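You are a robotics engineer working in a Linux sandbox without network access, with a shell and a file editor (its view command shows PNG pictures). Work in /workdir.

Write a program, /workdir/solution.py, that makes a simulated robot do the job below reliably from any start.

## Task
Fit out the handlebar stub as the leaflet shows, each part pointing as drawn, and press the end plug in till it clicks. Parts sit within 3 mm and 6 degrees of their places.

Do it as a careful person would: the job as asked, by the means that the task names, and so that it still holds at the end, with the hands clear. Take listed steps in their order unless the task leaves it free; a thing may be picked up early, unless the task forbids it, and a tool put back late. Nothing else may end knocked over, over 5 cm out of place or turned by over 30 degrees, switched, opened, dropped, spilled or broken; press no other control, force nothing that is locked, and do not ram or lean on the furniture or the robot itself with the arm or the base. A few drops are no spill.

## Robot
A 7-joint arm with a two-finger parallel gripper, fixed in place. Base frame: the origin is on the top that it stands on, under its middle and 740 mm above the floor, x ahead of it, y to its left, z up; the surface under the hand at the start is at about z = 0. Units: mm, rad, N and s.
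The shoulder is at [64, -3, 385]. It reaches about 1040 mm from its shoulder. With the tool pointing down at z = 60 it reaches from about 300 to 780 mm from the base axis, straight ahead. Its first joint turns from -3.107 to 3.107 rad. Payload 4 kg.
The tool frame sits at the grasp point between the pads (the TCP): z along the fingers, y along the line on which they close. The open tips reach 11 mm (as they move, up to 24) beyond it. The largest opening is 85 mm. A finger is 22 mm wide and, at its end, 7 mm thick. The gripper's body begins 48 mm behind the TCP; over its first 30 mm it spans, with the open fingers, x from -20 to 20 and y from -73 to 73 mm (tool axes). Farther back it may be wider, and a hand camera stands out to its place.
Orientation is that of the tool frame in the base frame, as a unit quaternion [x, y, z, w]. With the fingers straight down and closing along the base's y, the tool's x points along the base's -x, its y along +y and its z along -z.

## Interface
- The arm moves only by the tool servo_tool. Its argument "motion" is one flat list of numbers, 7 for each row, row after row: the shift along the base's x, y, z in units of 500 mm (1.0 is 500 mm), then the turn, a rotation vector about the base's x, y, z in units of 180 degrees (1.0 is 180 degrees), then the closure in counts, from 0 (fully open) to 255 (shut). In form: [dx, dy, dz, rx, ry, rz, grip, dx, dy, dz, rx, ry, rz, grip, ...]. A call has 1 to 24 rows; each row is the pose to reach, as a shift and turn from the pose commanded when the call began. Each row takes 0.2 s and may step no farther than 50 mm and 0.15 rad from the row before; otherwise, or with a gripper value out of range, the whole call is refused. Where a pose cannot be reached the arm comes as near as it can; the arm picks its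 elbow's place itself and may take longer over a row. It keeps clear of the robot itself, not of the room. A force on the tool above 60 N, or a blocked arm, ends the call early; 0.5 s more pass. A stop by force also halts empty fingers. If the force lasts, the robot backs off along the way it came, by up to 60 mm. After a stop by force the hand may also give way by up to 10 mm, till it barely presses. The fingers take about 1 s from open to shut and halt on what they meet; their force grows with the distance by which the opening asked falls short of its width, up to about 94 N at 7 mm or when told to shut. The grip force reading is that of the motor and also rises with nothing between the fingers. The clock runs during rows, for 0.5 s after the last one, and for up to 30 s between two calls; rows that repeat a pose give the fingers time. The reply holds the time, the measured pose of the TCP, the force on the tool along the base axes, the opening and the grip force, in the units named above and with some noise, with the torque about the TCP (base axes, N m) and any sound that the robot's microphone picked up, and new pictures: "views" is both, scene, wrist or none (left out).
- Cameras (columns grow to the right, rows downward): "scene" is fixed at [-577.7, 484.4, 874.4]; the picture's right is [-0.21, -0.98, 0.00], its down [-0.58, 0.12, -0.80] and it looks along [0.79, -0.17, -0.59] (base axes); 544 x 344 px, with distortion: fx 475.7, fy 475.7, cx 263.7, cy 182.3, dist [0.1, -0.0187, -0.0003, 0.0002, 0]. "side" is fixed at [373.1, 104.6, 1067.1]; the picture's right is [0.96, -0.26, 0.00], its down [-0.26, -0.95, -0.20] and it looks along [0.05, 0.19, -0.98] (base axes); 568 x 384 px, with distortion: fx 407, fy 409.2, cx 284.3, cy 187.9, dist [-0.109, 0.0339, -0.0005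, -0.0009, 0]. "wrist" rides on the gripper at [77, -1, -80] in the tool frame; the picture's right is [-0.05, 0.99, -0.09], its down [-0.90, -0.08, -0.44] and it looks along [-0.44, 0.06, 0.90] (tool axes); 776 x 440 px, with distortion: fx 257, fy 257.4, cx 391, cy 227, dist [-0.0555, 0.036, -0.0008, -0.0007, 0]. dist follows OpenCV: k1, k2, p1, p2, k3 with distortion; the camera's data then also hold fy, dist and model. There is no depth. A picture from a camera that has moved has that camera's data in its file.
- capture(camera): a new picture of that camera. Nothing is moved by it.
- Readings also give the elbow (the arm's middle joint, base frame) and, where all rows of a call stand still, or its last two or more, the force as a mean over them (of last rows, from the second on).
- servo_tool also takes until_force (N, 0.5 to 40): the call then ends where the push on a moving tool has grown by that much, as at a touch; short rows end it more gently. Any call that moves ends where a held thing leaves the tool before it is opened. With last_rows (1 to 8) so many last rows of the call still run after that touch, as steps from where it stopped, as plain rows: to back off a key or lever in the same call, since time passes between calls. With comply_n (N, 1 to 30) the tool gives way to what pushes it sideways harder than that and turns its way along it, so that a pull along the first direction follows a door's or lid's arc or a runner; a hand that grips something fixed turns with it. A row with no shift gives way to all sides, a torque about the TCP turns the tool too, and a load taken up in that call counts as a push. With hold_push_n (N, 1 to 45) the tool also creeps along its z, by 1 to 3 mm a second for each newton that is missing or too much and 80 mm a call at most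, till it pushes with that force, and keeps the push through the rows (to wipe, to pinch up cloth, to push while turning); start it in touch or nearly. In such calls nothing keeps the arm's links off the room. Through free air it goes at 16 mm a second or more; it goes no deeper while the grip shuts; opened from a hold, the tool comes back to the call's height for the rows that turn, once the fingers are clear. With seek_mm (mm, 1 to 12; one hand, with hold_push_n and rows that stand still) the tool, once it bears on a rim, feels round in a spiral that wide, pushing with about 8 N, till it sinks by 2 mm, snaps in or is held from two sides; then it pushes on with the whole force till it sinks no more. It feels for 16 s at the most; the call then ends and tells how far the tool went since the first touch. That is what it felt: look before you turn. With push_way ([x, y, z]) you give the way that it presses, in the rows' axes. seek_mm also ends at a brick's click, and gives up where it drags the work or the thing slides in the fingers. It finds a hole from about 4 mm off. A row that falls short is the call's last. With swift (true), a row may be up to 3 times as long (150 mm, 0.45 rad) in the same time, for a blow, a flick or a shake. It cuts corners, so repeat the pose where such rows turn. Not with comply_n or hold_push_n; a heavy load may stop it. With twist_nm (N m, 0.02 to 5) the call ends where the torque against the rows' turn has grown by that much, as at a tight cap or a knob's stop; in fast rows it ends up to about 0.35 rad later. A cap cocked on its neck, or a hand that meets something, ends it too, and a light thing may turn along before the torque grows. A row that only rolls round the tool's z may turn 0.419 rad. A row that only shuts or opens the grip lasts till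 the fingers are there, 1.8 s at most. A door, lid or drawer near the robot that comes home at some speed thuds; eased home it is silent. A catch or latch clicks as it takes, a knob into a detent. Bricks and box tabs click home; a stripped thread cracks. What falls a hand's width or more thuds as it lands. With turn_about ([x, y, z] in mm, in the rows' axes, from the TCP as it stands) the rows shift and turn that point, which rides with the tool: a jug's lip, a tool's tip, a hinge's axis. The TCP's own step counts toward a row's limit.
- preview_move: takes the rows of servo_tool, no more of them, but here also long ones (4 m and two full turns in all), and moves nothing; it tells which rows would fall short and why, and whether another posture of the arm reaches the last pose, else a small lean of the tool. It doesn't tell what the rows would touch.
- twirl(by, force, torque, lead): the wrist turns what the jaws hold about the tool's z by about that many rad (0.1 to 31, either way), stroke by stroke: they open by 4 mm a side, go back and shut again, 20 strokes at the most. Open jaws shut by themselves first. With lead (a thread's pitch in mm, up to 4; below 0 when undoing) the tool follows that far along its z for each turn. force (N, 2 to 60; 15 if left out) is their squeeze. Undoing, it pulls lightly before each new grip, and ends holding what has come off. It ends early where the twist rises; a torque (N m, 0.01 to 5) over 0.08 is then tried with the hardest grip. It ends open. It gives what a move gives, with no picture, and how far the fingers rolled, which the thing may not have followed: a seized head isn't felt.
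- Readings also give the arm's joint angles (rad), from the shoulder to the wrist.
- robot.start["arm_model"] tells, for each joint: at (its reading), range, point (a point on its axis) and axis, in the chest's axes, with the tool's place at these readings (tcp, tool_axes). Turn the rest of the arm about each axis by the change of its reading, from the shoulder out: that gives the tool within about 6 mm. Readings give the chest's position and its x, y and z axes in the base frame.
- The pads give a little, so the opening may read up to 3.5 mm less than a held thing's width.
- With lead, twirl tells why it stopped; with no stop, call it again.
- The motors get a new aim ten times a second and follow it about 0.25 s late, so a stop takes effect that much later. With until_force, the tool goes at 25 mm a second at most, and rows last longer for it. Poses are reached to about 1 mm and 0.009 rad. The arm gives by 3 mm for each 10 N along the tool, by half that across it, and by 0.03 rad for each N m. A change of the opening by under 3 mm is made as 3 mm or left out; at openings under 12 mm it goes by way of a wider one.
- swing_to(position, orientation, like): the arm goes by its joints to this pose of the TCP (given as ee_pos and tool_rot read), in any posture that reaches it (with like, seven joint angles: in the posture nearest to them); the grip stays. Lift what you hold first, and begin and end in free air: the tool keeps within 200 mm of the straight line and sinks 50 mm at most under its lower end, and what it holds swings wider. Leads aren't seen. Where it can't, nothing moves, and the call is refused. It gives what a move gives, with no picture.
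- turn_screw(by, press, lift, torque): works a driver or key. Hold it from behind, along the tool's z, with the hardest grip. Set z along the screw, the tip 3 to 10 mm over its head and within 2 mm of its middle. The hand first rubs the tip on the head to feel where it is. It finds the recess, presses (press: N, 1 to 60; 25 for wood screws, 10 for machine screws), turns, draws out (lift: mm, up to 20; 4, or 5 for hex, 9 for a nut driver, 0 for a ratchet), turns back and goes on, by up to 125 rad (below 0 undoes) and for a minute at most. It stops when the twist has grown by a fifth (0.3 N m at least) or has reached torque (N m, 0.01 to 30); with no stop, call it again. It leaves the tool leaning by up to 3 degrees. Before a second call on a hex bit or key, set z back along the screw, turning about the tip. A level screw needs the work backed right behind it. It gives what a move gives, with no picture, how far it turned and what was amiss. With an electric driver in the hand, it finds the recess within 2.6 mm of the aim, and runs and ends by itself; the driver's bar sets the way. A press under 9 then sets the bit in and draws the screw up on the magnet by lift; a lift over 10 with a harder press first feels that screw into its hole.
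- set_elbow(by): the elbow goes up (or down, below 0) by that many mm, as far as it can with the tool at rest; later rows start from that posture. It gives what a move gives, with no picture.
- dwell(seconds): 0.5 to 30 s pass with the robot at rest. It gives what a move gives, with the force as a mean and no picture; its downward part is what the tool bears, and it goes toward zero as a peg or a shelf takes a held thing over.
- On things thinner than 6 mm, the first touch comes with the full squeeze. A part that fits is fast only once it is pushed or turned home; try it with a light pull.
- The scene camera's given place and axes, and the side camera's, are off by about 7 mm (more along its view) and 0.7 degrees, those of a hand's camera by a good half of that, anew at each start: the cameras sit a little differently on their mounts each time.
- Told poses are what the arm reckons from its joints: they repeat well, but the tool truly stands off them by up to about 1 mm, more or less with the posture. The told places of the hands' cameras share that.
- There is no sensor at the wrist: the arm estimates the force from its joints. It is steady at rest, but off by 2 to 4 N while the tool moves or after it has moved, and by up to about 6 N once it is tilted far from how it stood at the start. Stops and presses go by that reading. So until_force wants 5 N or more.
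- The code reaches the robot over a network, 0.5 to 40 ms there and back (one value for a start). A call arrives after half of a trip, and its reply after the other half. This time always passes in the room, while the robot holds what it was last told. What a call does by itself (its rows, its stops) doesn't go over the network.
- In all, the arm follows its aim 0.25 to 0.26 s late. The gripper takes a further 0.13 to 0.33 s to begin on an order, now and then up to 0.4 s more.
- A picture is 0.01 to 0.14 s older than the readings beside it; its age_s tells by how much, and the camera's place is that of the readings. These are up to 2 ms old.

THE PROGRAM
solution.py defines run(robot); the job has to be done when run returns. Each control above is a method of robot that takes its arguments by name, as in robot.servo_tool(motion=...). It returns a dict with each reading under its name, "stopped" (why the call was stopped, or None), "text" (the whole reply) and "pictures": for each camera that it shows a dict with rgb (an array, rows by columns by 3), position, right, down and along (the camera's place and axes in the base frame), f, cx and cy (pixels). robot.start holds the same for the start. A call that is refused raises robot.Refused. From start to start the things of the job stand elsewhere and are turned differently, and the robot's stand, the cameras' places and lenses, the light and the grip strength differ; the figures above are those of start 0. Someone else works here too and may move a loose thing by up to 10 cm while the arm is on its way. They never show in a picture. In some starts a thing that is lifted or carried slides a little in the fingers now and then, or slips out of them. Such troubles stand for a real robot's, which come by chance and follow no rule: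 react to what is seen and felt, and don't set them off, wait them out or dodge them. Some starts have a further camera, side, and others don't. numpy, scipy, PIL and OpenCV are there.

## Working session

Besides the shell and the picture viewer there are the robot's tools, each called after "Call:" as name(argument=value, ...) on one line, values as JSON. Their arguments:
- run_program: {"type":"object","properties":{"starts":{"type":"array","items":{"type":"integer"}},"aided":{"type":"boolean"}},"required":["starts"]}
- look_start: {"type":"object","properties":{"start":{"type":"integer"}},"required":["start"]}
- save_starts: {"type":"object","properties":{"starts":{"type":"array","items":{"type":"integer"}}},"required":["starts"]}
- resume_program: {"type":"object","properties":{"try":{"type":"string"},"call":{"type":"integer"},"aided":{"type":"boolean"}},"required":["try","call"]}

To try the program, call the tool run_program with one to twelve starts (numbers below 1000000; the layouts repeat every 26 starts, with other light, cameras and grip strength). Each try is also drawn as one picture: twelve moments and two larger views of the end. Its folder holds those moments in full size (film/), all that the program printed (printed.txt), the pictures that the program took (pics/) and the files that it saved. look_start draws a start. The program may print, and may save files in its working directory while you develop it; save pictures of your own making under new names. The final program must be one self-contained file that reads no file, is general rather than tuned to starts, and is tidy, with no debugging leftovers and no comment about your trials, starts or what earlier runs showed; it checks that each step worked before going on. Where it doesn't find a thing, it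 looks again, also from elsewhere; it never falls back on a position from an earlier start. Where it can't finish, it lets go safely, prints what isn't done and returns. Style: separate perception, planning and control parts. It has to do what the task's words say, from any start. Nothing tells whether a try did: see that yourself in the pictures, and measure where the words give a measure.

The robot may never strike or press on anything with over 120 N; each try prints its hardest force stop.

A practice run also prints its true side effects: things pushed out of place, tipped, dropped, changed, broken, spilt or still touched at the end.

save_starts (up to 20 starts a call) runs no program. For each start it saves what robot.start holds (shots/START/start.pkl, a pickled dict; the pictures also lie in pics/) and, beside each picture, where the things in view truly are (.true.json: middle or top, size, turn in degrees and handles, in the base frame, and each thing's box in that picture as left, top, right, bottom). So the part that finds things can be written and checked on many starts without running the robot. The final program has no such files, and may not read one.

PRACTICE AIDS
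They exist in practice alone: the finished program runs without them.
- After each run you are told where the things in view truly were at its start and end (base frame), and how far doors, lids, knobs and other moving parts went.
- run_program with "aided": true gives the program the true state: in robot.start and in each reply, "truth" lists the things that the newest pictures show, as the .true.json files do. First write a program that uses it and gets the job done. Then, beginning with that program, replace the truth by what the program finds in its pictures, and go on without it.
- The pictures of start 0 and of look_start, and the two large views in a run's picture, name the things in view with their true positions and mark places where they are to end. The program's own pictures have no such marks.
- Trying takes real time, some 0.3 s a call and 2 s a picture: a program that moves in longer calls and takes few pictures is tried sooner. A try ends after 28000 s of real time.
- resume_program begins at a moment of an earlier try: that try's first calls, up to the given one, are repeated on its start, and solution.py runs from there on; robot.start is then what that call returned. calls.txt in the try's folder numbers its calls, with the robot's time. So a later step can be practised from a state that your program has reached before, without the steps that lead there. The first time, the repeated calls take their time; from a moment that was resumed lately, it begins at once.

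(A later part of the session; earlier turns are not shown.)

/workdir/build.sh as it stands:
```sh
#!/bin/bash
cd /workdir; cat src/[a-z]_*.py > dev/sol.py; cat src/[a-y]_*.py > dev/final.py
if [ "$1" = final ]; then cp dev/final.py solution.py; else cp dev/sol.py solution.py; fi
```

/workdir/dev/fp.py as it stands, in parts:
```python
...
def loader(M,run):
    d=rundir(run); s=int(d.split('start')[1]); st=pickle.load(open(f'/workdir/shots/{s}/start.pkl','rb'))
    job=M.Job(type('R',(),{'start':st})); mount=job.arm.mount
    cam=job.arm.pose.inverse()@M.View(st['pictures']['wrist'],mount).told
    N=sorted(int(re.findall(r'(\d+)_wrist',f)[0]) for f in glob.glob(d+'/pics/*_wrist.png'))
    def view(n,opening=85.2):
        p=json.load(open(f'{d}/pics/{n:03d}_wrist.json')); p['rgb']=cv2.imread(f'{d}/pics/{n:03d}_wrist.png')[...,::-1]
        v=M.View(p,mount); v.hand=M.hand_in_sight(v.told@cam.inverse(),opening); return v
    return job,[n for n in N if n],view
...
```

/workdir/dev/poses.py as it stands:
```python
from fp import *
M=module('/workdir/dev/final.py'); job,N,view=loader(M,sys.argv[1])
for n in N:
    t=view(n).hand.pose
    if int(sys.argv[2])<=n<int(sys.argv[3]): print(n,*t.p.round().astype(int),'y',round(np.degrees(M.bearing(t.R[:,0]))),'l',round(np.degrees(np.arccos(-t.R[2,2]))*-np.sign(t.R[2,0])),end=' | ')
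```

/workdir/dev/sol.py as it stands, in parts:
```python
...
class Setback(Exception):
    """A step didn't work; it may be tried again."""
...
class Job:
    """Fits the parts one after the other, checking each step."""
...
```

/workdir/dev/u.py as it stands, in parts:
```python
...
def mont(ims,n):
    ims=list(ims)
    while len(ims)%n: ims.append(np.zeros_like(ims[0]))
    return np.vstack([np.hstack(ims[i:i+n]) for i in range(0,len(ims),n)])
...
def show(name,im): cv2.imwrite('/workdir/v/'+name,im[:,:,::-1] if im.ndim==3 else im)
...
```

```bash
cd /workdir && python dev/sm.py 099_ | cut -c1-330; for d in runs/099_*; do echo $d; grep -E "set_down|route|!!" $d/log.txt | cut -c1-150 | grep -B1 -A2 "set_down"; done
```

```text
099_start90 shifter:25, lever:5, bell:30, ring:45, grip:tip, STRAIGHTEN, bell:30, ring:0, end DRAG 0, end:0, plug:0, seek, snap, !All parts are, MB 525 cpu 113 | shifter 0.1/-0.6(-0.0)/0.58 lever 0.2/-1.0(-0.4)/0.63 bell 0.0/-1.8(-0.2)/0.63 ring 0.1/0.0/0.73 grip 0.0/-0.0/0.69 end 0.9/-0.4(0.2)/0.66 plug 0.4/-0.0/0.75
099_start95 plug DRAG 0, shifter:25, !slipped out, shifter:25, !slipped out, shifter:25, lever:-10, bell:30, ring:40, grip:tip, ring:5, end:0, plug:0, snap, !All parts are, MB 493 cpu 117 | shifter 0.0/0.4(0.8)/0.63 lever 0.1/0.2(-0.4)/0.60 bell 0.0/-2.7(0.7)/0.64 ring 0.1/0.0/0.77 grip -0.0/0.0/0.76 end 0.5/0.5(-0.1)/0.70 plug 
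099_start99 shifter DRAG 0, shifter:25, lever DRAG -15, lever:5, bell>0, bell:30, !slid in, thud, !slipped out, bell>tip, bell:30, ring:45, grip:tip, ring:-15, STRAIGHTEN, bell:30, end:0, !things aren't where, end:0, plug>tip, plug:0, snap, !All parts are, MB 550 cpu 186 | shifter 0.1/1.2(0.4)/0.61 lever 0.1/-1.7(-0.5)/0.62 bell
099_start156 shifter:25, thud, !slipped out, shifter DRAG 0, shifter:25, lever:-10, bell:-15, STRAIGHTEN, bell:25, ring:45, !slid in, seek, STRAIGHTEN, bell:25, grip:tip, ring:0, end:0, !slid in, plug:5, !things aren't where, plug:0, snap, !All parts are, MB 569 cpu 124 | shifter 0.1/0.7(0.3)/0.55 lever 0.1/0.4(-0.0)/0.58 bell 0
runs/099_start156
runs/099_start90
runs/099_start95
runs/099_start99
    route (69, [165, 169, 174, 338, 343, 345, 346, 346, 346, 346]) 0.0s
    set_down [((0, 0, 6), 0, 105, 0) open 50 n2 c0.50 at [309.0, 206.0, -4.0] tilt 0]
    route (41, [170, 170, 170, 170, 145, 145, 145, 144, 71, 71]) 0.0s
    route (36, [110, 164, 170, 170, 170, 170, 279, 279, 279, 279]) 0.0s
!! Step 3, bell: it slid in the fingers.
    set_down [((0, -25, 21.4), 30, 270, 0) open 56 n2 c0.75 at [490.0, 307.0, -4.0] tilt 0]
    route (35, [324, 324, 324, 309, 281, 253, 224, 196, 168, 153]) 0.0s
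!! Step 3, bell: it slipped out of the fingers.
    set_down [[7.0, -15.0, 12.0] w60 lean 43 open 78 n2 c0.88 at [479.0, 260.0, 0.0] tilt 15]
    route (14, [71, 71, 71, 71, 71, 71, 71, 71, 71, 71, 71, 71, 71, 71, 71]) 0.0s
    route None 0.0s
--
    route (69, [170, 177, 262, 264, 264, 264, 264, 264, 264, 264]) 0.1s
    set_down [[4.0, 0.0, 7.0] w30 lean -50 open 48 n2 c0.14 at [417.0, 363.0, 11.0] tilt 0]
    route (26, [80, 80, 80, 80, 80, 80, 80, 79, 79, 79]) 0.0s
    route (40, [170, 196, 223, 276, 277, 293, 293, 293, 293]) 0.0s
```

```bash
cd /workdir && cp dev/sol.py solution.py && cat >> solution.py <<'E'

_kt=Job.keep_to; _n=[0]
def _kt2(self,way,offset=0):
    if _tb.extract_stack()[-2].name=='set_down' and _n[0]<7:
        _n[0]+=1; return False
    return _kt(self,way,offset)
Job.keep_to=_kt2
_fit=Job.fit
def _fit2(self,count):
    if count>3: raise Setback('test over')
    _fit(self,count)
Job.fit=_fit2
E
```

```text
(no output)
```

Call:
run_program(starts=[99], aided=true)

```text
start 99: the program ran to its end; ended at 889 s after 328 calls; force stops 0; side effects: none; picture: runs/100_start99/film.png
truly, at the start (base frame, mm): gear shifter middle [512.0, 561.0, 4.0], turned -67.0 degrees; brake lever middle [318.0, 493.0, 53.0], turned 145.0 degrees; brass bell middle [333.0, 592.0, 17.0], turned -93.0 degrees; lock ring middle [556.0, 446.0, 2.0], turned -74.0 degrees; rubber grip middle [359.0, 351.0, 48.0], turned -112.0 degrees; lock ring middle [498.0, 647.0, 2.0], turned -27.0 degrees; blue bar end middle [215.0, 434.0, 9.0], turned 117.0 degrees; end plug middle [477.0, 414.0, 9.0], turned -24.0 degrees; brass thumb nut middle [196.0, 330.0, 105.0], turned 42.0 degrees; clamping flange middle [196.0, 330.0, 93.0], turned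 42.0 degrees; felt wheel middle [196.0, 330.0, 79.0], turned 42.0 degrees; worn wheel middle [196.0, 330.0, 61.0], turned 42.0 degrees; arbor leaflet middle [-107.0, 486.0, 120.0], turned 42.0 degrees
truly, at the end (base frame, mm): gear shifter middle [383.0, 510.0, 28.0], turned 45.0 degrees; brake lever middle [423.0, 548.0, 91.0], turned 42.0 degrees; brass bell middle [414.0, 521.0, 74.0], turned 42.0 degrees; lock ring middle [556.0, 446.0, 2.0], turned -74.0 degrees; rubber grip middle [359.0, 351.0, 48.0], turned -112.0 degrees; lock ring middle [498.0, 647.0, 2.0], turned -27.0 degrees; blue bar end middle [215.0, 434.0, 9.0], turned 117.0 degrees; end plug middle [477.0, 414.0, 9.0], turned -24.0 degrees; brass thumb nut middle [196.0, 330.0, 105.0], turned 42.0 degrees; clamping flange middle [196.0, 330.0, 93.0], turned 42.0 degrees; felt wheel middle [196.0, 330.0, 79.0], turned 42.0 degrees; worn wheel middle [196.0, 330.0, 61.0], turned 42.0 degrees; arbor shaft middle [196.0, 330.0, 59.0], turned 42.0 degrees; handlebar leaflet middle [329.0, 807.0, 120.0], turned 44.0 degrees
```

```bash
cd /workdir && d=$(ls -d runs/*_start99 | tail -1); grep -E "set_down|route|!!|PLAN|locate" $d/log.txt | tail -42 | cut -c1-170
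```

```text
    locate gear shifter [525.5, 532.4, -5.9] yaw -66.7 up [0.0, 0.0, 1.0] 0.63 2.0s  | err [0.9, -2.8, -2.3] yaw 0.3 tilt 0/0
    locate bell [347.1, 591.5, -5.9] yaw -92.8 up [0.0, -0.0, 1.0] 0.61 2.0s  | err [0.2, 0.8, -1.7] yaw 0.2 tilt 0/0
    locate end plug [478.2, 412.4, 9.6] yaw 90.0 up [-0.0, 0.0, 1.0] 0.75 0.9s  | err [1.2, -1.6, -2.7] yaw 0.0 tilt 0/0
    locate brake lever [337.1, 479.0, -5.9] yaw 145.3 up [-0.0, 0.0, 1.0] 0.68 3.9s  | err [1.8, -2.5, -2.1] yaw 0.3 tilt 0/0
PLAN gear shifter DRAG [((-30, 0, 7), 0, 0, 0) open 51 n3 c0.00 at [525.0, 532.0, -4.0] tilt 0] [((-30, 0, 7), 0, 0, 0) open 51 n3 c0.50 at [537.0, 565.0, -4.0] tilt 0] 1
    locate gear shifter [539.0, 566.0, -4.4] yaw 89.9 up [0.0, -0.0, 1.0] 0.66 1.0s  | err [1.0, 0.1, -0.9] yaw -0.1 tilt 0/0
PLAN gear shifter stub [((-34, 0, 7), 25, 180, 0) open 51 n2 c0.50 at [539.0, 566.0, -4.0] tilt 0] [((-34, 0, 7), 25, 180, 0) open 42 n2 c1.48 at [405.0, 531.0, 24.0] til
    route (49, [217, 266, 276, 276, 276, 276, 276, 276, 276, 276]) 0.0s
PLAN brake lever DRAG [((53, 0, 90), -15, 180, 0) open 29 n3 c0.77 at [337.0, 479.0, -4.0] tilt 0] [((53, 0, 90), -15, 180, 0) open 29 n2 c0.00 at [477.0, 253.0, -4.0] ti
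PLAN brake lever stub [((53, 0, 90), 5, 180, 0) open 29 n2 c0.30 at [477.0, 253.0, -4.0] tilt 0] [((53, 0, 90), 5, 180, 0) open 20 n3 c0.59 at [405.0, 531.0, 34.0] tilt 0
    route (69, [165, 169, 174, 338, 343, 345, 346, 346, 346, 346]) 0.0s
!! Step 2, brake lever: it slid in the fingers.
    set_down [((53, 0, 90), 5, 180, 0) open 29 n2 c0.77 at [446.0, 285.0, -4.0] tilt 0]
    route (38, [395, 395, 395, 375, 349, 322, 296, 270, 244, 217, 211]) 0.0s
    set_down [((53, 0, 90), 5, 180, 0) open 29 n2 c0.01 at [446.0, 285.0, -4.0] tilt 0] 4
    route (2, [152, 152, 152]) 0.0s
    set_down [((53, 0, 90), 5, 180, 0) open 29 n2 c0.01 at [446.0, 285.0, -4.0] tilt 0] 3
    route (2, [152, 152, 152]) 0.0s
    set_down [((53, 0, 90), 5, 180, 0) open 29 n2 c0.01 at [446.0, 285.0, -4.0] tilt 0] 2
    route (2, [152, 152, 152]) 0.0s
    set_down [((53, 0, 90), 5, 180, 0) open 29 n2 c0.01 at [446.0, 285.0, -4.0] tilt 0] 1
    route (2, [152, 152, 152]) 0.0s
    set_down [((53, 0, 90), 5, 180, 0) open 29 n2 c0.01 at [446.0, 285.0, -4.0] tilt 0] 0
    route (2, [152, 152, 152]) 0.0s
    locate brake lever [446.6, 284.7, -4.4] yaw 0.3 up [-0.0, -0.0, 1.0] 0.7 3.1s  | err [0.9, -1.3, -0.9] yaw 0.3 tilt 0/0
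PLAN brake lever stub [((53, 0, 90), 5, 180, 0) open 29 n2 c0.30 at [447.0, 285.0, -4.0] tilt 0] [((53, 0, 90), 5, 180, 0) open 20 n3 c0.59 at [405.0, 531.0, 34.0] tilt 0
    route (29, [163, 167, 171, 175, 191, 222, 346, 346, 346, 346, 346]) 0.0s
PLAN bell SHIFT [((0, 0, 6), 0, 105, 0) open 50 n2 c0.26 at [347.0, 591.0, -4.0] tilt 0] [((0, 0, 6), 0, 105, 0) open 50 n2 c0.58 at [503.0, 285.0, -4.0] tilt 0] 13.6s
    set_down [((0, 0, 6), 0, 105, 0) open 50 n2 c0.58 at [503.0, 285.0, -4.0] tilt 0]
    route (31, [263, 263, 263, 263, 263, 263, 221, 163, 71, 71, 70, 70]) 0.0s
    set_down [((0, 0, 6), 0, 105, 0) open 50 n2 c0.01 at [503.0, 285.0, -4.0] tilt 0] 4
    route (2, [70, 70, 70]) 0.0s
PLAN bell stub [((0, -25, 21.4), 30, 270, 0) open 56 n2 c1.40 at [503.0, 285.0, -4.0] tilt 0] [((0, -25, 21.4), 30, 270, 0) open 47 n2 c0.20 at [405.0, 531.0, 51.0] tilt 
    route None 0.0s
!! Step 3, bell: it slid in the fingers.
    set_down [((0, -25, 21.4), 30, 270, 0) open 56 n2 c0.75 at [490.0, 307.0, -4.0] tilt 0]
    route (35, [324, 324, 324, 309, 281, 253, 224, 196, 167, 153]) 0.0s
    locate bell [487.5, 314.4, -4.4] yaw -26.6 up [0.0, -0.0, 1.0] 0.58 1.1s  | err [-0.9, -0.4, -0.3] yaw -1.6 tilt 0/0
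PLAN bell stub [((0, -25, 21.4), 30, 270, 0) open 56 n2 c1.40 at [488.0, 314.0, -4.0] tilt 0] [((0, -25, 21.4), 30, 270, 0) open 47 n2 c0.20 at [405.0, 531.0, 51.0] tilt 
    route (32, [99, 107, 114, 121, 278, 278, 278, 278, 278]) 0.0s
!! Stopped: test over.
!! Not done: the lock ring isn't fitted; the rubber grip isn't fitted; the lock ring isn't fitted; the bar end isn't fitted; the end plug isn't fitted.
```

```bash
cd /workdir && ./build.sh final && cp dev/final.py dev/final_v4.py && awk 'length>116' solution.py | wc -l && grep -c -i "truth\|debug\|open(\|pickle" solution.py; python -c "import solution"; tail -5 solution.py
```

```text
0
0
        print(f"Not done: {'; '.join(faults)}." if faults else "All parts are fitted and the plug has clicked.")


def run(robot):
    Job(robot).run()
```

Call:
run_program(starts=[161,162,163,164])

```text
start 161: the program ran to its end; ended at 880 s after 356 calls; force stops 0; side effects: none; picture: runs/101_start161/film.png
truly, at the start (base frame, mm): gear shifter middle [704.0, 291.0, 2.0], turned 104.0 degrees; brake lever middle [350.0, 326.0, 49.0], turned -14.0 degrees; brass bell middle [618.0, 208.0, 15.0], turned 166.0 degrees; lock ring middle [486.0, 313.0, 0.0], turned -165.0 degrees; rubber grip middle [175.0, 218.0, 44.0], turned -99.0 degrees; lock ring middle [566.0, 267.0, 0.0], turned 56.0 degrees; blue bar end middle [326.0, 68.0, 7.0], turned 14.0 degrees; end plug middle [509.0, 363.0, 7.0], turned -23.0 degrees; brass thumb nut middle [55.0, 263.0, 100.0], turned -2.0 degrees; clamping flange middle [55.0, 263.0, 88.0], turned -2.0 degrees; handlebar leaflet middle [488.0, 564.0, 133.0], turned -2.0 degrees; felt wheel middle [55.0, 263.0, 75.0], turned -2.0 degrees; worn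 wheel middle [55.0, 263.0, 58.0], turned -2.0 degrees
truly, at the end (base frame, mm): gear shifter middle [317.0, 263.0, 25.0], turned -3.0 degrees; brake lever middle [367.0, 260.0, 86.0], turned -2.0 degrees; brass bell middle [345.0, 248.0, 69.0], turned 0.0 degrees; lock ring middle [346.0, 261.0, 175.0], turned -77.0 degrees; rubber grip middle [345.0, 261.0, 121.0], turned 51.0 degrees; lock ring middle [345.0, 261.0, 66.0], turned -80.0 degrees; blue bar end middle [392.0, 260.0, 192.0], turned -2.0 degrees; end plug middle [346.0, 261.0, 204.0], turned 65.0 degrees; brass thumb nut middle [55.0, 263.0, 100.0], turned -2.0 degrees; clamping flange middle [55.0, 263.0, 88.0], turned -2.0 degrees; felt wheel middle [55.0, 263.0, 75.0], turned -2.0 degrees; worn wheel middle [55.0, 263.0, 58.0], turned -2.0 degrees; handlebar leaflet middle [488.0, 564.0, 133.0], turned -2.0 degrees
All parts are fitted and the plug has clicked.

start 162: the program ran to its end; ended at 952 s after 393 calls; force stops 0; side effects: none; picture: runs/101_start162/film.png
truly, at the start (base frame, mm): gear shifter middle [532.0, 50.0, 1.0], turned 152.0 degrees; brake lever middle [584.0, 221.0, 49.0], turned 125.0 degrees; brass bell middle [705.0, 276.0, 14.0], turned 172.0 degrees; lock ring middle [409.0, 306.0, -1.0], turned 77.0 degrees; rubber grip middle [427.0, 55.0, 44.0], turned -7.0 degrees; lock ring middle [708.0, 29.0, -1.0], turned -51.0 degrees; blue bar end middle [863.0, 153.0, 6.0], turned 51.0 degrees; end plug middle [376.0, 241.0, 6.0], turned 113.0 degrees; brass thumb nut middle [174.0, 209.0, 111.0], turned -6.0 degrees; clamping flange middle [174.0, 209.0, 97.0], turned -6.0 degrees; felt wheel middle [174.0, 209.0, 83.0], turned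 -6.0 degrees; worn wheel middle [174.0, 209.0, 64.0], turned -6.0 degrees; arbor shaft middle [174.0, 209.0, 61.0], turned -6.0 degrees
truly, at the end (base frame, mm): gear shifter middle [434.0, 192.0, 24.0], turned -7.0 degrees; brake lever middle [485.0, 186.0, 88.0], turned -6.0 degrees; brass bell middle [461.0, 175.0, 70.0], turned -9.0 degrees; lock ring middle [464.0, 188.0, 179.0], turned 56.0 degrees; rubber grip middle [463.0, 189.0, 123.0], turned -40.0 degrees; lock ring middle [463.0, 189.0, 67.0], turned 179.0 degrees; blue bar end middle [512.0, 184.0, 197.0], turned -6.0 degrees; end plug middle [463.0, 189.0, 209.0], turned 17.0 degrees; brass thumb nut middle [174.0, 209.0, 111.0], turned -6.0 degrees; clamping flange middle [174.0, 209.0, 97.0], turned -6.0 degrees; felt wheel middle [174.0, 209.0, 83.0], turned -6.0 degrees; worn wheel middle [174.0, 209.0, 64.0], turned -6.0 degrees; handlebar leaflet middle [621.0, 478.0, 117.0], turned -6.0 degrees
All parts are fitted and the plug has clicked.

start 163: the program ran to its end; ended at 1532 s after 621 calls; force stops 1, the hardest at 60 N; side effects: none; picture: runs/101_start163/film.png
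truly, at the start (base frame, mm): gear shifter middle [101.0, -415.0, 2.0], turned 57.0 degrees; brake lever middle [398.0, -314.0, 49.0], turned -99.0 degrees; brass bell middle [120.0, -337.0, 15.0], turned -96.0 degrees; lock ring middle [367.0, -481.0, 0.0], turned 93.0 degrees; rubber grip middle [167.0, -220.0, 44.0], turned 162.0 degrees; lock ring middle [93.0, -519.0, 0.0], turned -139.0 degrees; blue bar end middle [375.0, -93.0, 7.0], turned 77.0 degrees; end plug middle [332.0, -299.0, 7.0], turned -70.0 degrees; handlebar leaflet middle [598.0, -382.0, 122.0], turned -83.0 degrees; brass thumb nut middle [231.0, -4.0, 99.0], turned -83.0 degrees
truly, at the end (base frame, mm): gear shifter middle [274.0, -261.0, 25.0], turned -86.0 degrees; brake lever middle [280.0, -311.0, 86.0], turned -81.0 degrees; brass bell middle [263.0, -291.0, 69.0], turned -86.0 degrees; lock ring middle [276.0, -290.0, 66.0], turned 47.0 degrees; rubber grip middle [276.0, -290.0, 121.0], turned 169.0 degrees; lock ring middle [276.0, -290.0, 175.0], turned 44.0 degrees; blue bar end middle [282.0, -337.0, 192.0], turned -83.0 degrees; end plug middle [276.0, -290.0, 204.0], turned -138.0 degrees; brass thumb nut middle [231.0, -4.0, 99.0], turned -83.0 degrees; clamping flange middle [231.0, -4.0, 87.0], turned -83.0 degrees; felt wheel middle [231.0, -4.0, 74.0], turned -83.0 degrees; worn wheel middle [231.0, -4.0, 57.0], turned -83.0 degrees; arbor shaft middle [231.0, -4.0, 54.0], turned -83.0 degrees; handlebar leaflet middle [598.0, -382.0, 122.0], turned -83.0 degrees
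Step 1, gear shifter: things aren't where they were.
Step 3, bell: it slipped out of the fingers.
Step 4, lock ring: it slipped out of the fingers.
Step 6, lock ring: it slipped out of the fingers.
Step 7, bar end: it slid in the fingers.
All parts are fitted and the plug has clicked.

start 164: the program ran to its end; ended at 1385 s after 539 calls; force stops 0; side effects: none; picture: runs/101_start164/film.png
truly, at the start (base frame, mm): gear shifter middle [571.0, 126.0, 6.0], turned -112.0 degrees; brake lever middle [515.0, 429.0, 53.0], turned 165.0 degrees; brass bell middle [673.0, 349.0, 19.0], turned -68.0 degrees; lock ring middle [409.0, 79.0, 4.0], turned 85.0 degrees; rubber grip middle [394.0, 207.0, 48.0], turned -64.0 degrees; lock ring middle [598.0, 257.0, 4.0], turned 67.0 degrees; blue bar end middle [344.0, 353.0, 11.0], turned -85.0 degrees; end plug middle [697.0, 160.0, 11.0], turned 95.0 degrees
truly, at the end (base frame, mm): gear shifter middle [439.0, 272.0, 29.0], turned -3.0 degrees; brake lever middle [489.0, 270.0, 90.0], turned -2.0 degrees; brass bell middle [468.0, 258.0, 73.0], turned 0.0 degrees; lock ring middle [468.0, 271.0, 70.0], turned -137.0 degrees; rubber grip middle [468.0, 271.0, 124.0], turned -101.0 degrees; lock ring middle [468.0, 271.0, 178.0], turned 55.0 degrees; blue bar end middle [515.0, 271.0, 195.0], turned 0.0 degrees; end plug middle [468.0, 271.0, 207.0], turned -11.0 degrees; brass thumb nut middle [178.0, 266.0, 102.0], turned -1.0 degrees; clamping flange middle [178.0, 266.0, 90.0], turned -1.0 degrees; felt wheel middle [178.0, 266.0, 78.0], turned -1.0 degrees; worn wheel middle [178.0, 266.0, 61.0], turned -1.0 degrees; arbor shaft middle [178.0, 266.0, 58.0], turned -1.0 degrees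; handlebar leaflet middle [641.0, 576.0, 132.0], turned -3.0 degrees
Step 2, brake lever: it slipped out of the fingers.
Step 4, lock ring: it slipped out of the fingers.
All parts are fitted and the plug has clicked.
```

Call:
run_program(starts=[165,166,167,168])

```text
start 165: the program ran to its end; ended at 1374 s after 542 calls; force stops 0; side effects: none; picture: runs/102_start165/film.png
truly, at the start (base frame, mm): gear shifter middle [670.0, 9.0, -2.0], turned -61.0 degrees; brake lever middle [633.0, 224.0, 40.0], turned 163.0 degrees; brass bell middle [593.0, 85.0, 10.0], turned 94.0 degrees; lock ring middle [805.0, 149.0, -4.0], turned 159.0 degrees; rubber grip middle [436.0, 208.0, 36.0], turned 177.0 degrees; lock ring middle [375.0, 252.0, -4.0], turned -128.0 degrees; blue bar end middle [497.0, 290.0, 3.0], turned 49.0 degrees; end plug middle [377.0, 116.0, 2.0], turned -33.0 degrees; brass thumb nut middle [202.0, 177.0, 100.0], turned -1.0 degrees; clamping flange middle [202.0, 177.0, 87.0], turned -1.0 degrees; felt wheel middle [202.0, 177.0, 74.0], turned -1.0 degrees; worn wheel middle [202.0, 177.0, 56.0], turned -1.0 degrees; handlebar leaflet middle [642.0, 495.0, 124.0], turned -3.0 degrees
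truly, at the end (base frame, mm): gear shifter middle [466.0, 183.0, 19.0], turned 0.0 degrees; brake lever middle [512.0, 183.0, 74.0], turned 0.0 degrees; brass bell middle [492.0, 171.0, 58.0], turned 1.0 degrees; lock ring middle [492.0, 183.0, 56.0], turned 24.0 degrees; rubber grip middle [492.0, 183.0, 104.0], turned 37.0 degrees; lock ring middle [492.0, 183.0, 153.0], turned -105.0 degrees; blue bar end middle [534.0, 183.0, 169.0], turned 0.0 degrees; end plug middle [492.0, 183.0, 180.0], turned -4.0 degrees; brass thumb nut middle [202.0, 177.0, 100.0], turned -1.0 degrees; clamping flange middle [202.0, 177.0, 87.0], turned -1.0 degrees; felt wheel middle [202.0, 177.0, 74.0], turned -1.0 degrees; worn wheel middle [202.0, 177.0, 56.0], turned -1.0 degrees; arbor shaft middle [202.0, 177.0, 53.0], turned -1.0 degrees
Step 3, bell: it slipped out of the fingers.
Step 3, bell: it slipped out of the fingers.
All parts are fitted and the plug has clicked.

start 166: the program ran to its end; ended at 1527 s after 587 calls; force stops 0; side effects: none; picture: runs/102_start166/film.png
truly, at the start (base frame, mm): gear shifter middle [393.0, 158.0, 3.0], turned 2.0 degrees; brake lever middle [206.0, 405.0, 48.0], turned 97.0 degrees; brass bell middle [670.0, 459.0, 15.0], turned -60.0 degrees; lock ring middle [376.0, 457.0, 1.0], turned -9.0 degrees; rubber grip middle [318.0, 259.0, 44.0], turned -92.0 degrees; lock ring middle [491.0, 414.0, 1.0], turned -39.0 degrees; blue bar end middle [704.0, 301.0, 7.0], turned -62.0 degrees; end plug middle [331.0, 184.0, 7.0], turned 73.0 degrees; brass thumb nut middle [116.0, 271.0, 101.0], turned 4.0 degrees; clamping flange middle [116.0, 271.0, 89.0], turned 4.0 degrees; felt wheel middle [116.0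, 271.0, 76.0], turned 4.0 degrees
truly, at the end (base frame, mm): gear shifter middle [376.0, 299.0, 25.0], turned 5.0 degrees; brake lever middle [425.0, 304.0, 85.0], turned 4.0 degrees; brass bell middle [404.0, 289.0, 68.0], turned 1.0 degrees; lock ring middle [404.0, 302.0, 65.0], turned 116.0 degrees; rubber grip middle [404.0, 302.0, 118.0], turned -86.0 degrees; lock ring middle [404.0, 302.0, 171.0], turned 25.0 degrees; blue bar end middle [450.0, 306.0, 188.0], turned 5.0 degrees; end plug middle [404.0, 302.0, 200.0], turned 47.0 degrees; brass thumb nut middle [116.0, 271.0, 101.0], turned 4.0 degrees; clamping flange middle [116.0, 271.0, 89.0], turned 4.0 degrees; felt wheel middle [116.0, 271.0, 76.0], turned 4.0 degrees; arbor shaft middle [116.0, 271.0, 56.0], turned 4.0 degrees; handlebar leaflet middle [496.0, 610.0, 127.0], turned 3.0 degrees
Step 1, gear shifter: it slid in the fingers.
Step 3, bell: it slipped out of the fingers.
Step 3, bell: things aren't where they were.
Step 3, bell: the fingers didn't get hold of it.
All parts are fitted and the plug has clicked.

start 167: the program ran to its end; ended at 1142 s after 467 calls; force stops 0; side effects: none; picture: runs/102_start167/film.png
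truly, at the start (base frame, mm): gear shifter middle [536.0, -404.0, -2.0], turned -155.0 degrees; brake lever middle [453.0, -377.0, 42.0], turned -108.0 degrees; brass bell middle [295.0, -349.0, 10.0], turned -104.0 degrees; lock ring middle [500.0, -277.0, -4.0], turned 73.0 degrees; rubber grip middle [573.0, -249.0, 37.0], turned -144.0 degrees; lock ring middle [457.0, -85.0, -4.0], turned -51.0 degrees; blue bar end middle [220.0, -165.0, 2.0], turned -54.0 degrees; end plug middle [346.0, -246.0, 2.0], turned -97.0 degrees; brass thumb nut middle [202.0, 25.0, 107.0], turned -52.0 degrees; clamping flange middle [202.0, 25.0, 93.0], turned -52.0 degrees
truly, at the end (base frame, mm): gear shifter middle [373.0, -175.0, 19.0], turned -54.0 degrees; brake lever middle [401.0, -213.0, 76.0], turned -51.0 degrees; brass bell middle [379.0, -204.0, 60.0], turned -53.0 degrees; lock ring middle [389.0, -197.0, 159.0], turned 173.0 degrees; rubber grip middle [389.0, -197.0, 108.0], turned -9.0 degrees; lock ring middle [389.0, -197.0, 57.0], turned -126.0 degrees; blue bar end middle [416.0, -231.0, 175.0], turned -52.0 degrees; end plug middle [389.0, -197.0, 186.0], turned 31.0 degrees; brass thumb nut middle [202.0, 25.0, 107.0], turned -52.0 degrees; clamping flange middle [202.0, 25.0, 93.0], turned -52.0 degrees; felt wheel middle [202.0, 25.0, 79.0], turned -52.0 degrees; worn wheel middle [202.0, 25.0, 60.0], turned -52.0 degrees; arbor shaft middle [202.0, 25.0, 57.0], turned -52.0 degrees; handlebar leaflet middle [701.0, -117.0, 115.0], turned -52.0 degrees
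Step 1, gear shifter: it slipped out of the fingers.
Step 5, rubber grip: it slid in the fingers.
Step 7, bar end: it slipped out of the fingers.
All parts are fitted and the plug has clicked.

start 168: the program ran to its end; ended at 1161 s after 478 calls; force stops 0; side effects: none; picture: runs/102_start168/film.png
truly, at the start (base frame, mm): gear shifter middle [615.0, 605.0, 1.0], turned 19.0 degrees; brake lever middle [449.0, 388.0, 50.0], turned -21.0 degrees; brass bell middle [572.0, 503.0, 15.0], turned -42.0 degrees; lock ring middle [506.0, 677.0, -1.0], turned -19.0 degrees; rubber grip middle [260.0, 515.0, 45.0], turned 11.0 degrees; lock ring middle [360.0, 597.0, -1.0], turned -178.0 degrees; blue bar end middle [288.0, 331.0, 6.0], turned -41.0 degrees; end plug middle [563.0, 371.0, 6.0], turned 165.0 degrees; brass thumb nut middle [204.0, 289.0, 113.0], turned 43.0 degrees; clamping flange middle [204.0, 289.0, 99.0], turned 43.0 degrees; felt wheel middle [204.0, 289.0, 85.0], turned 43.0 degrees; worn wheel middle [204.0, 289.0, 65.0], turned 43.0 degrees; arbor shaft middle [204.0, 289.0, 62.0], turned 43.0 degrees; scrap tray middle [34.0, 289.0, 6.0], turned 32.0 degrees; arbor leaflet middle [-100.0, 443.0, 136.0], turned 43.0 degrees
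truly, at the end (base frame, mm): gear shifter middle [388.0, 472.0, 25.0], turned 43.0 degrees; brake lever middle [427.0, 508.0, 89.0], turned 42.0 degrees; brass bell middle [419.0, 483.0, 71.0], turned 41.0 degrees; lock ring middle [410.0, 493.0, 68.0], turned -5.0 degrees; rubber grip middle [410.0, 493.0, 125.0], turned -17.0 degrees; lock ring middle [410.0, 493.0, 182.0], turned -122.0 degrees; blue bar end middle [446.0, 527.0, 200.0], turned 43.0 degrees; end plug middle [410.0, 493.0, 212.0], turned 100.0 degrees; brass thumb nut middle [204.0, 289.0, 113.0], turned 43.0 degrees; clamping flange middle [204.0, 289.0, 99.0], turned 43.0 degrees; felt wheel middle [204.0, 289.0, 85.0], turned 43.0 degrees; worn wheel middle [204.0, 289.0, 65.0], turned 43.0 degrees; arbor shaft middle [204.0, 289.0, 62.0], turned 43.0 degrees
Step 3, bell: things aren't where they were.
Step 8, end plug: it isn't in the fingers as it was taken.
Step 8, end plug: it isn't in the fingers as it was taken.
Step 8, end plug: things aren't where they were.
Step 8, end plug: it isn't in the fingers as it was taken.
All parts are fitted and the plug has clicked.
```

Call:
run_program(starts=[169,170,171,172])

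```text
start 169: the program ran to its end; ended at 595 s after 220 calls; force stops 0; side effects: none; picture: runs/103_start169/film.png
truly, at the start (base frame, mm): gear shifter middle [132.0, 612.0, 4.0], turned 49.0 degrees; brake lever middle [229.0, 676.0, 49.0], turned -97.0 degrees; brass bell middle [394.0, 768.0, 16.0], turned -150.0 degrees; lock ring middle [295.0, 631.0, 2.0], turned -68.0 degrees; rubber grip middle [32.0, 465.0, 45.0], turned 85.0 degrees; lock ring middle [469.0, 638.0, 2.0], turned -146.0 degrees; blue bar end middle [262.0, 419.0, 8.0], turned -42.0 degrees; end plug middle [219.0, 385.0, 8.0], turned 141.0 degrees
truly, at the end (base frame, mm): gear shifter middle [181.0, 538.0, 25.0], turned 44.0 degrees; brake lever middle [351.0, 524.0, 9.0], turned -120.0 degrees; brass bell middle [394.0, 768.0, 16.0], turned -150.0 degrees; lock ring middle [295.0, 631.0, 2.0], turned -68.0 degrees; rubber grip middle [32.0, 465.0, 45.0], turned 85.0 degrees; lock ring middle [469.0, 638.0, 2.0], turned -146.0 degrees; blue bar end middle [262.0, 419.0, 8.0], turned -42.0 degrees; end plug middle [219.0, 385.0, 8.0], turned 141.0 degrees
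Step 2, brake lever: it slipped out of the fingers.
Step 2, brake lever: it slipped out of the fingers.
Step 2, brake lever: the hand has no way to it.
Step 2, brake lever: the hand has no way to it.
Step 2, brake lever: the hand has no way to it.
Stopped: too many tries failed.
Not done: the brake lever isn't fitted; the bell isn't fitted; the lock ring isn't fitted; the rubber grip isn't fitted; the lock ring isn't fitted; the bar end isn't fitted; the end plug isn't fitted.

start 170: the program ran to its end; ended at 1125 s after 460 calls; force stops 1, the hardest at 68 N; side effects: none; picture: runs/103_start170/film.png
truly, at the start (base frame, mm): gear shifter middle [711.0, 252.0, -2.0], turned -36.0 degrees; brake lever middle [326.0, 179.0, 41.0], turned 43.0 degrees; brass bell middle [502.0, 109.0, 10.0], turned 97.0 degrees; lock ring middle [444.0, 334.0, -3.0], turned -94.0 degrees; rubber grip middle [518.0, 180.0, 36.0], turned 146.0 degrees; lock ring middle [493.0, 341.0, -3.0], turned 126.0 degrees; blue bar end middle [556.0, -13.0, 3.0], turned 12.0 degrees; end plug middle [619.0, 287.0, 3.0], turned 110.0 degrees; brass thumb nut middle [166.0, 198.0, 100.0], turned 2.0 degrees; clamping flange middle [166.0, 198.0, 87.0], turned 2.0 degrees; felt wheel middle [166.0, 198.0, 74.0], turned 2.0 degrees; worn wheel middle [166.0, 198.0, 56.0], turned 2.0 degrees
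truly, at the end (base frame, mm): gear shifter middle [429.0, 219.0, 19.0], turned 3.0 degrees; brake lever middle [475.0, 221.0, 75.0], turned 2.0 degrees; brass bell middle [456.0, 208.0, 59.0], turned 2.0 degrees; lock ring middle [456.0, 220.0, 56.0], turned -176.0 degrees; rubber grip middle [456.0, 220.0, 106.0], turned 76.0 degrees; lock ring middle [456.0, 220.0, 155.0], turned 173.0 degrees; blue bar end middle [498.0, 222.0, 171.0], turned 2.0 degrees; end plug middle [456.0, 220.0, 182.0], turned -52.0 degrees; brass thumb nut middle [166.0, 198.0, 100.0], turned 2.0 degrees; clamping flange middle [166.0, 198.0, 87.0], turned 2.0 degrees; felt wheel middle [166.0, 198.0, 74.0], turned 2.0 degrees; worn wheel middle [166.0, 198.0, 56.0], turned 2.0 degrees; handlebar leaflet middle [535.0, 524.0, 134.0], turned 1.0 degrees
Step 3, bell: it slid in the fingers.
Step 3, bell: it stuck on the tube.
Step 3, bell: the hand didn't come clear.
All parts are fitted and the plug has clicked.

start 171: the program ran to its end; ended at 873 s after 363 calls; force stops 0; side effects: none; picture: runs/103_start171/film.png
truly, at the start (base frame, mm): gear shifter middle [740.0, -262.0, 0.0], turned -13.0 degrees; brake lever middle [498.0, 96.0, 44.0], turned -103.0 degrees; brass bell middle [558.0, -203.0, 12.0], turned 30.0 degrees; lock ring middle [464.0, -229.0, -2.0], turned -38.0 degrees; rubber grip middle [392.0, 112.0, 39.0], turned -58.0 degrees; lock ring middle [376.0, -281.0, -2.0], turned 78.0 degrees; blue bar end middle [411.0, -53.0, 4.0], turned 36.0 degrees; end plug middle [614.0, -112.0, 4.0], turned -92.0 degrees
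truly, at the end (base frame, mm): gear shifter middle [461.0, -108.0, 21.0], turned -47.0 degrees; brake lever middle [493.0, -143.0, 79.0], turned -47.0 degrees; brass bell middle [470.0, -136.0, 63.0], turned -49.0 degrees; lock ring middle [479.0, -128.0, 163.0], turned 58.0 degrees; rubber grip middle [480.0, -128.0, 112.0], turned 74.0 degrees; lock ring middle [480.0, -128.0, 60.0], turned 34.0 degrees; blue bar end middle [510.0, -161.0, 179.0], turned -47.0 degrees; end plug middle [480.0, -128.0, 191.0], turned -63.0 degrees; brass thumb nut middle [273.0, 76.0, 106.0], turned -47.0 degrees; clamping flange middle [273.0, 76.0, 93.0], turned -47.0 degrees; felt wheel middle [273.0, 76.0, 79.0], turned -47.0 degrees; worn wheel middle [273.0, 76.0, 61.0], turned -47.0 degrees; arbor shaft middle [273.0, 76.0, 57.0], turned -47.0 degrees; handlebar leaflet middle [793.0, -11.0, 123.0], turned -47.0 degrees
All parts are fitted and the plug has clicked.

start 172: the program ran to its end; ended at 1136 s after 454 calls; force stops 1, the hardest at 62 N; side effects: none; picture: runs/103_start172/film.png
truly, at the start (base frame, mm): gear shifter middle [202.0, 675.0, 2.0], turned 105.0 degrees; brake lever middle [114.0, 467.0, 46.0], turned -5.0 degrees; brass bell middle [367.0, 790.0, 15.0], turned -101.0 degrees; lock ring middle [-18.0, 538.0, 0.0], turned 122.0 degrees; rubber grip middle [86.0, 373.0, 42.0], turned -104.0 degrees; lock ring middle [361.0, 469.0, 0.0], turned 102.0 degrees; blue bar end middle [283.0, 382.0, 7.0], turned 50.0 degrees; end plug middle [303.0, 526.0, 7.0], turned -171.0 degrees; brass thumb nut middle [-19.0, 319.0, 98.0], turned 43.0 degrees; clamping flange middle [-19.0, 319.0, 86.0], turned 43.0 degrees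; felt wheel middle [-19.0, 319.0, 73.0], turned 43.0 degrees; worn wheel middle [-19.0, 319.0, 57.0], turned 43.0 degrees; arbor shaft middle [-19.0, 319.0, 54.0], turned 43.0 degrees; arbor leaflet middle [-324.0, 472.0, 128.0], turned 43.0 degrees; scrap tray middle [-174.0, 315.0, 8.0], turned 17.0 degrees; new wheel middle [-120.0, 185.0, 4.0], turned 5.0 degrees
truly, at the end (base frame, mm): gear shifter middle [167.0, 505.0, 24.0], turned 43.0 degrees; brake lever middle [201.0, 538.0, 81.0], turned 43.0 degrees; brass bell middle [195.0, 515.0, 65.0], turned 43.0 degrees; lock ring middle [186.0, 524.0, 62.0], turned 96.0 degrees; rubber grip middle [186.0, 524.0, 113.0], turned -133.0 degrees; lock ring middle [187.0, 524.0, 164.0], turned -123.0 degrees; blue bar end middle [219.0, 554.0, 180.0], turned 43.0 degrees; end plug middle [187.0, 524.0, 191.0], turned -38.0 degrees; brass thumb nut middle [-19.0, 319.0, 98.0], turned 43.0 degrees; clamping flange middle [-19.0, 319.0, 86.0], turned 43.0 degrees; felt wheel middle [-19.0, 319.0, 73.0], turned 43.0 degrees; worn wheel middle [-19.0, 319.0, 57.0], turned 43.0 degrees; arbor shaft middle [-19.0, 319.0, 54.0], turned 43.0 degrees; handlebar leaflet middle [84.0, 842.0, 128.0], turned 43.0 degrees
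All parts are fitted and the plug has clicked.
```

Call:
save_starts(starts=[169,170,168])

```text
shots/169: start.pkl, pics/000_scene.true.json, pics/000_wrist.true.json, pics/000_side.true.json
shots/170: start.pkl, pics/000_scene.true.json, pics/000_wrist.true.json, pics/000_side.true.json
shots/168: start.pkl, pics/000_scene.true.json, pics/000_wrist.true.json, pics/000_side.true.json
```

```bash
cd /workdir/dev && python poses.py 103_start169 40 1000; echo; python - <<'E'
from fp import *
d='/workdir/runs/103_start169/pics/'
N=sorted(glob.glob(d+'*_wrist.png'))
ims=[]
for f in N[-12:-8]:
    im=cv2.imread(f); im=(255*(im/255.)**0.7).astype(np.uint8)
    cv2.putText(im,f[-13:-10],(4,26),0,0.9,(0,255,255),2); ims.append(im[...,::-1])
show('a.jpg',mont(ims,2))
E
```

```text
44 126 605 223 y -131 l 25 | 47 125 604 123 y -131 l 25 | 49 126 604 63 y -131 l 25 | 52 126 604 24 y -131 l 25 | 60 175 531 251 y -136 l 25 | 62 175 531 233 y -136 l 25 | 69 175 531 149 y -136 l 25 | 78 146 500 308 y -134 l -5 | 83 180 635 308 y 106 l -5 | 87 279 539 308 y -14 l -5 | 93 223 641 297 y 83 l 0 | 95 223 643 198 y 83 l 0 | 97 224 644 137 y 83 l 0 | 100 225 644 98 y 83 l 0 | 113 146 501 307 y -134 l -5 | 118 179 635 307 y 106 l -5 | 121 279 539 308 y -14 l -5 | 128 163 624 326 y -149 l -4 | 132 179 686 326 y 121 l -4 | 135 272 663 326 y 31 l -4 | 139 258 601 326 y -59 l -4 | 149 275 507 222 y -170 l 20 | 151 276 506 122 y -171 l 20 | 153 276 506 62 y -171 l 20 | 155 275 507 23 y -171 l 20 | 164 146 501 308 y -134 l -5 | 169 180 635 308 y 106 l -5 | 172 279 539 308 y -14 l -5 | 179 265 504 326 y -163 l -4 | 182 310 592 326 y 108 l -4 | 185 398 547 326 y 17 l -4 | 189 354 458 326 y -72 l -4 | 196 348 549 227 y 60 l -5 | 198 347 549 128 y 60 l -5 | 200 348 549 67 y 59 l -5 | 202 348 548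 28 y 59 l -5 | 216 314 478 326 y -168 l -5 | 219 368 561 326 y 102 l -4 | 222 451 507 326 y 12 l -4 | 225 397 424 326 y -78 l -4 | 233 302 486 326 y -167 l -4 | 236 354 570 326 y 103 l -4 | 240 439 518 326 y 13 l -4 | 243 387 434 326 y -77 l -4 | 251 302 486 325 y -167 l -4 | 254 354 571 325 y 103 l -4 | 258 438 518 326 y 13 l -4 | 261 387 434 326 y -77 l -4 | 
```

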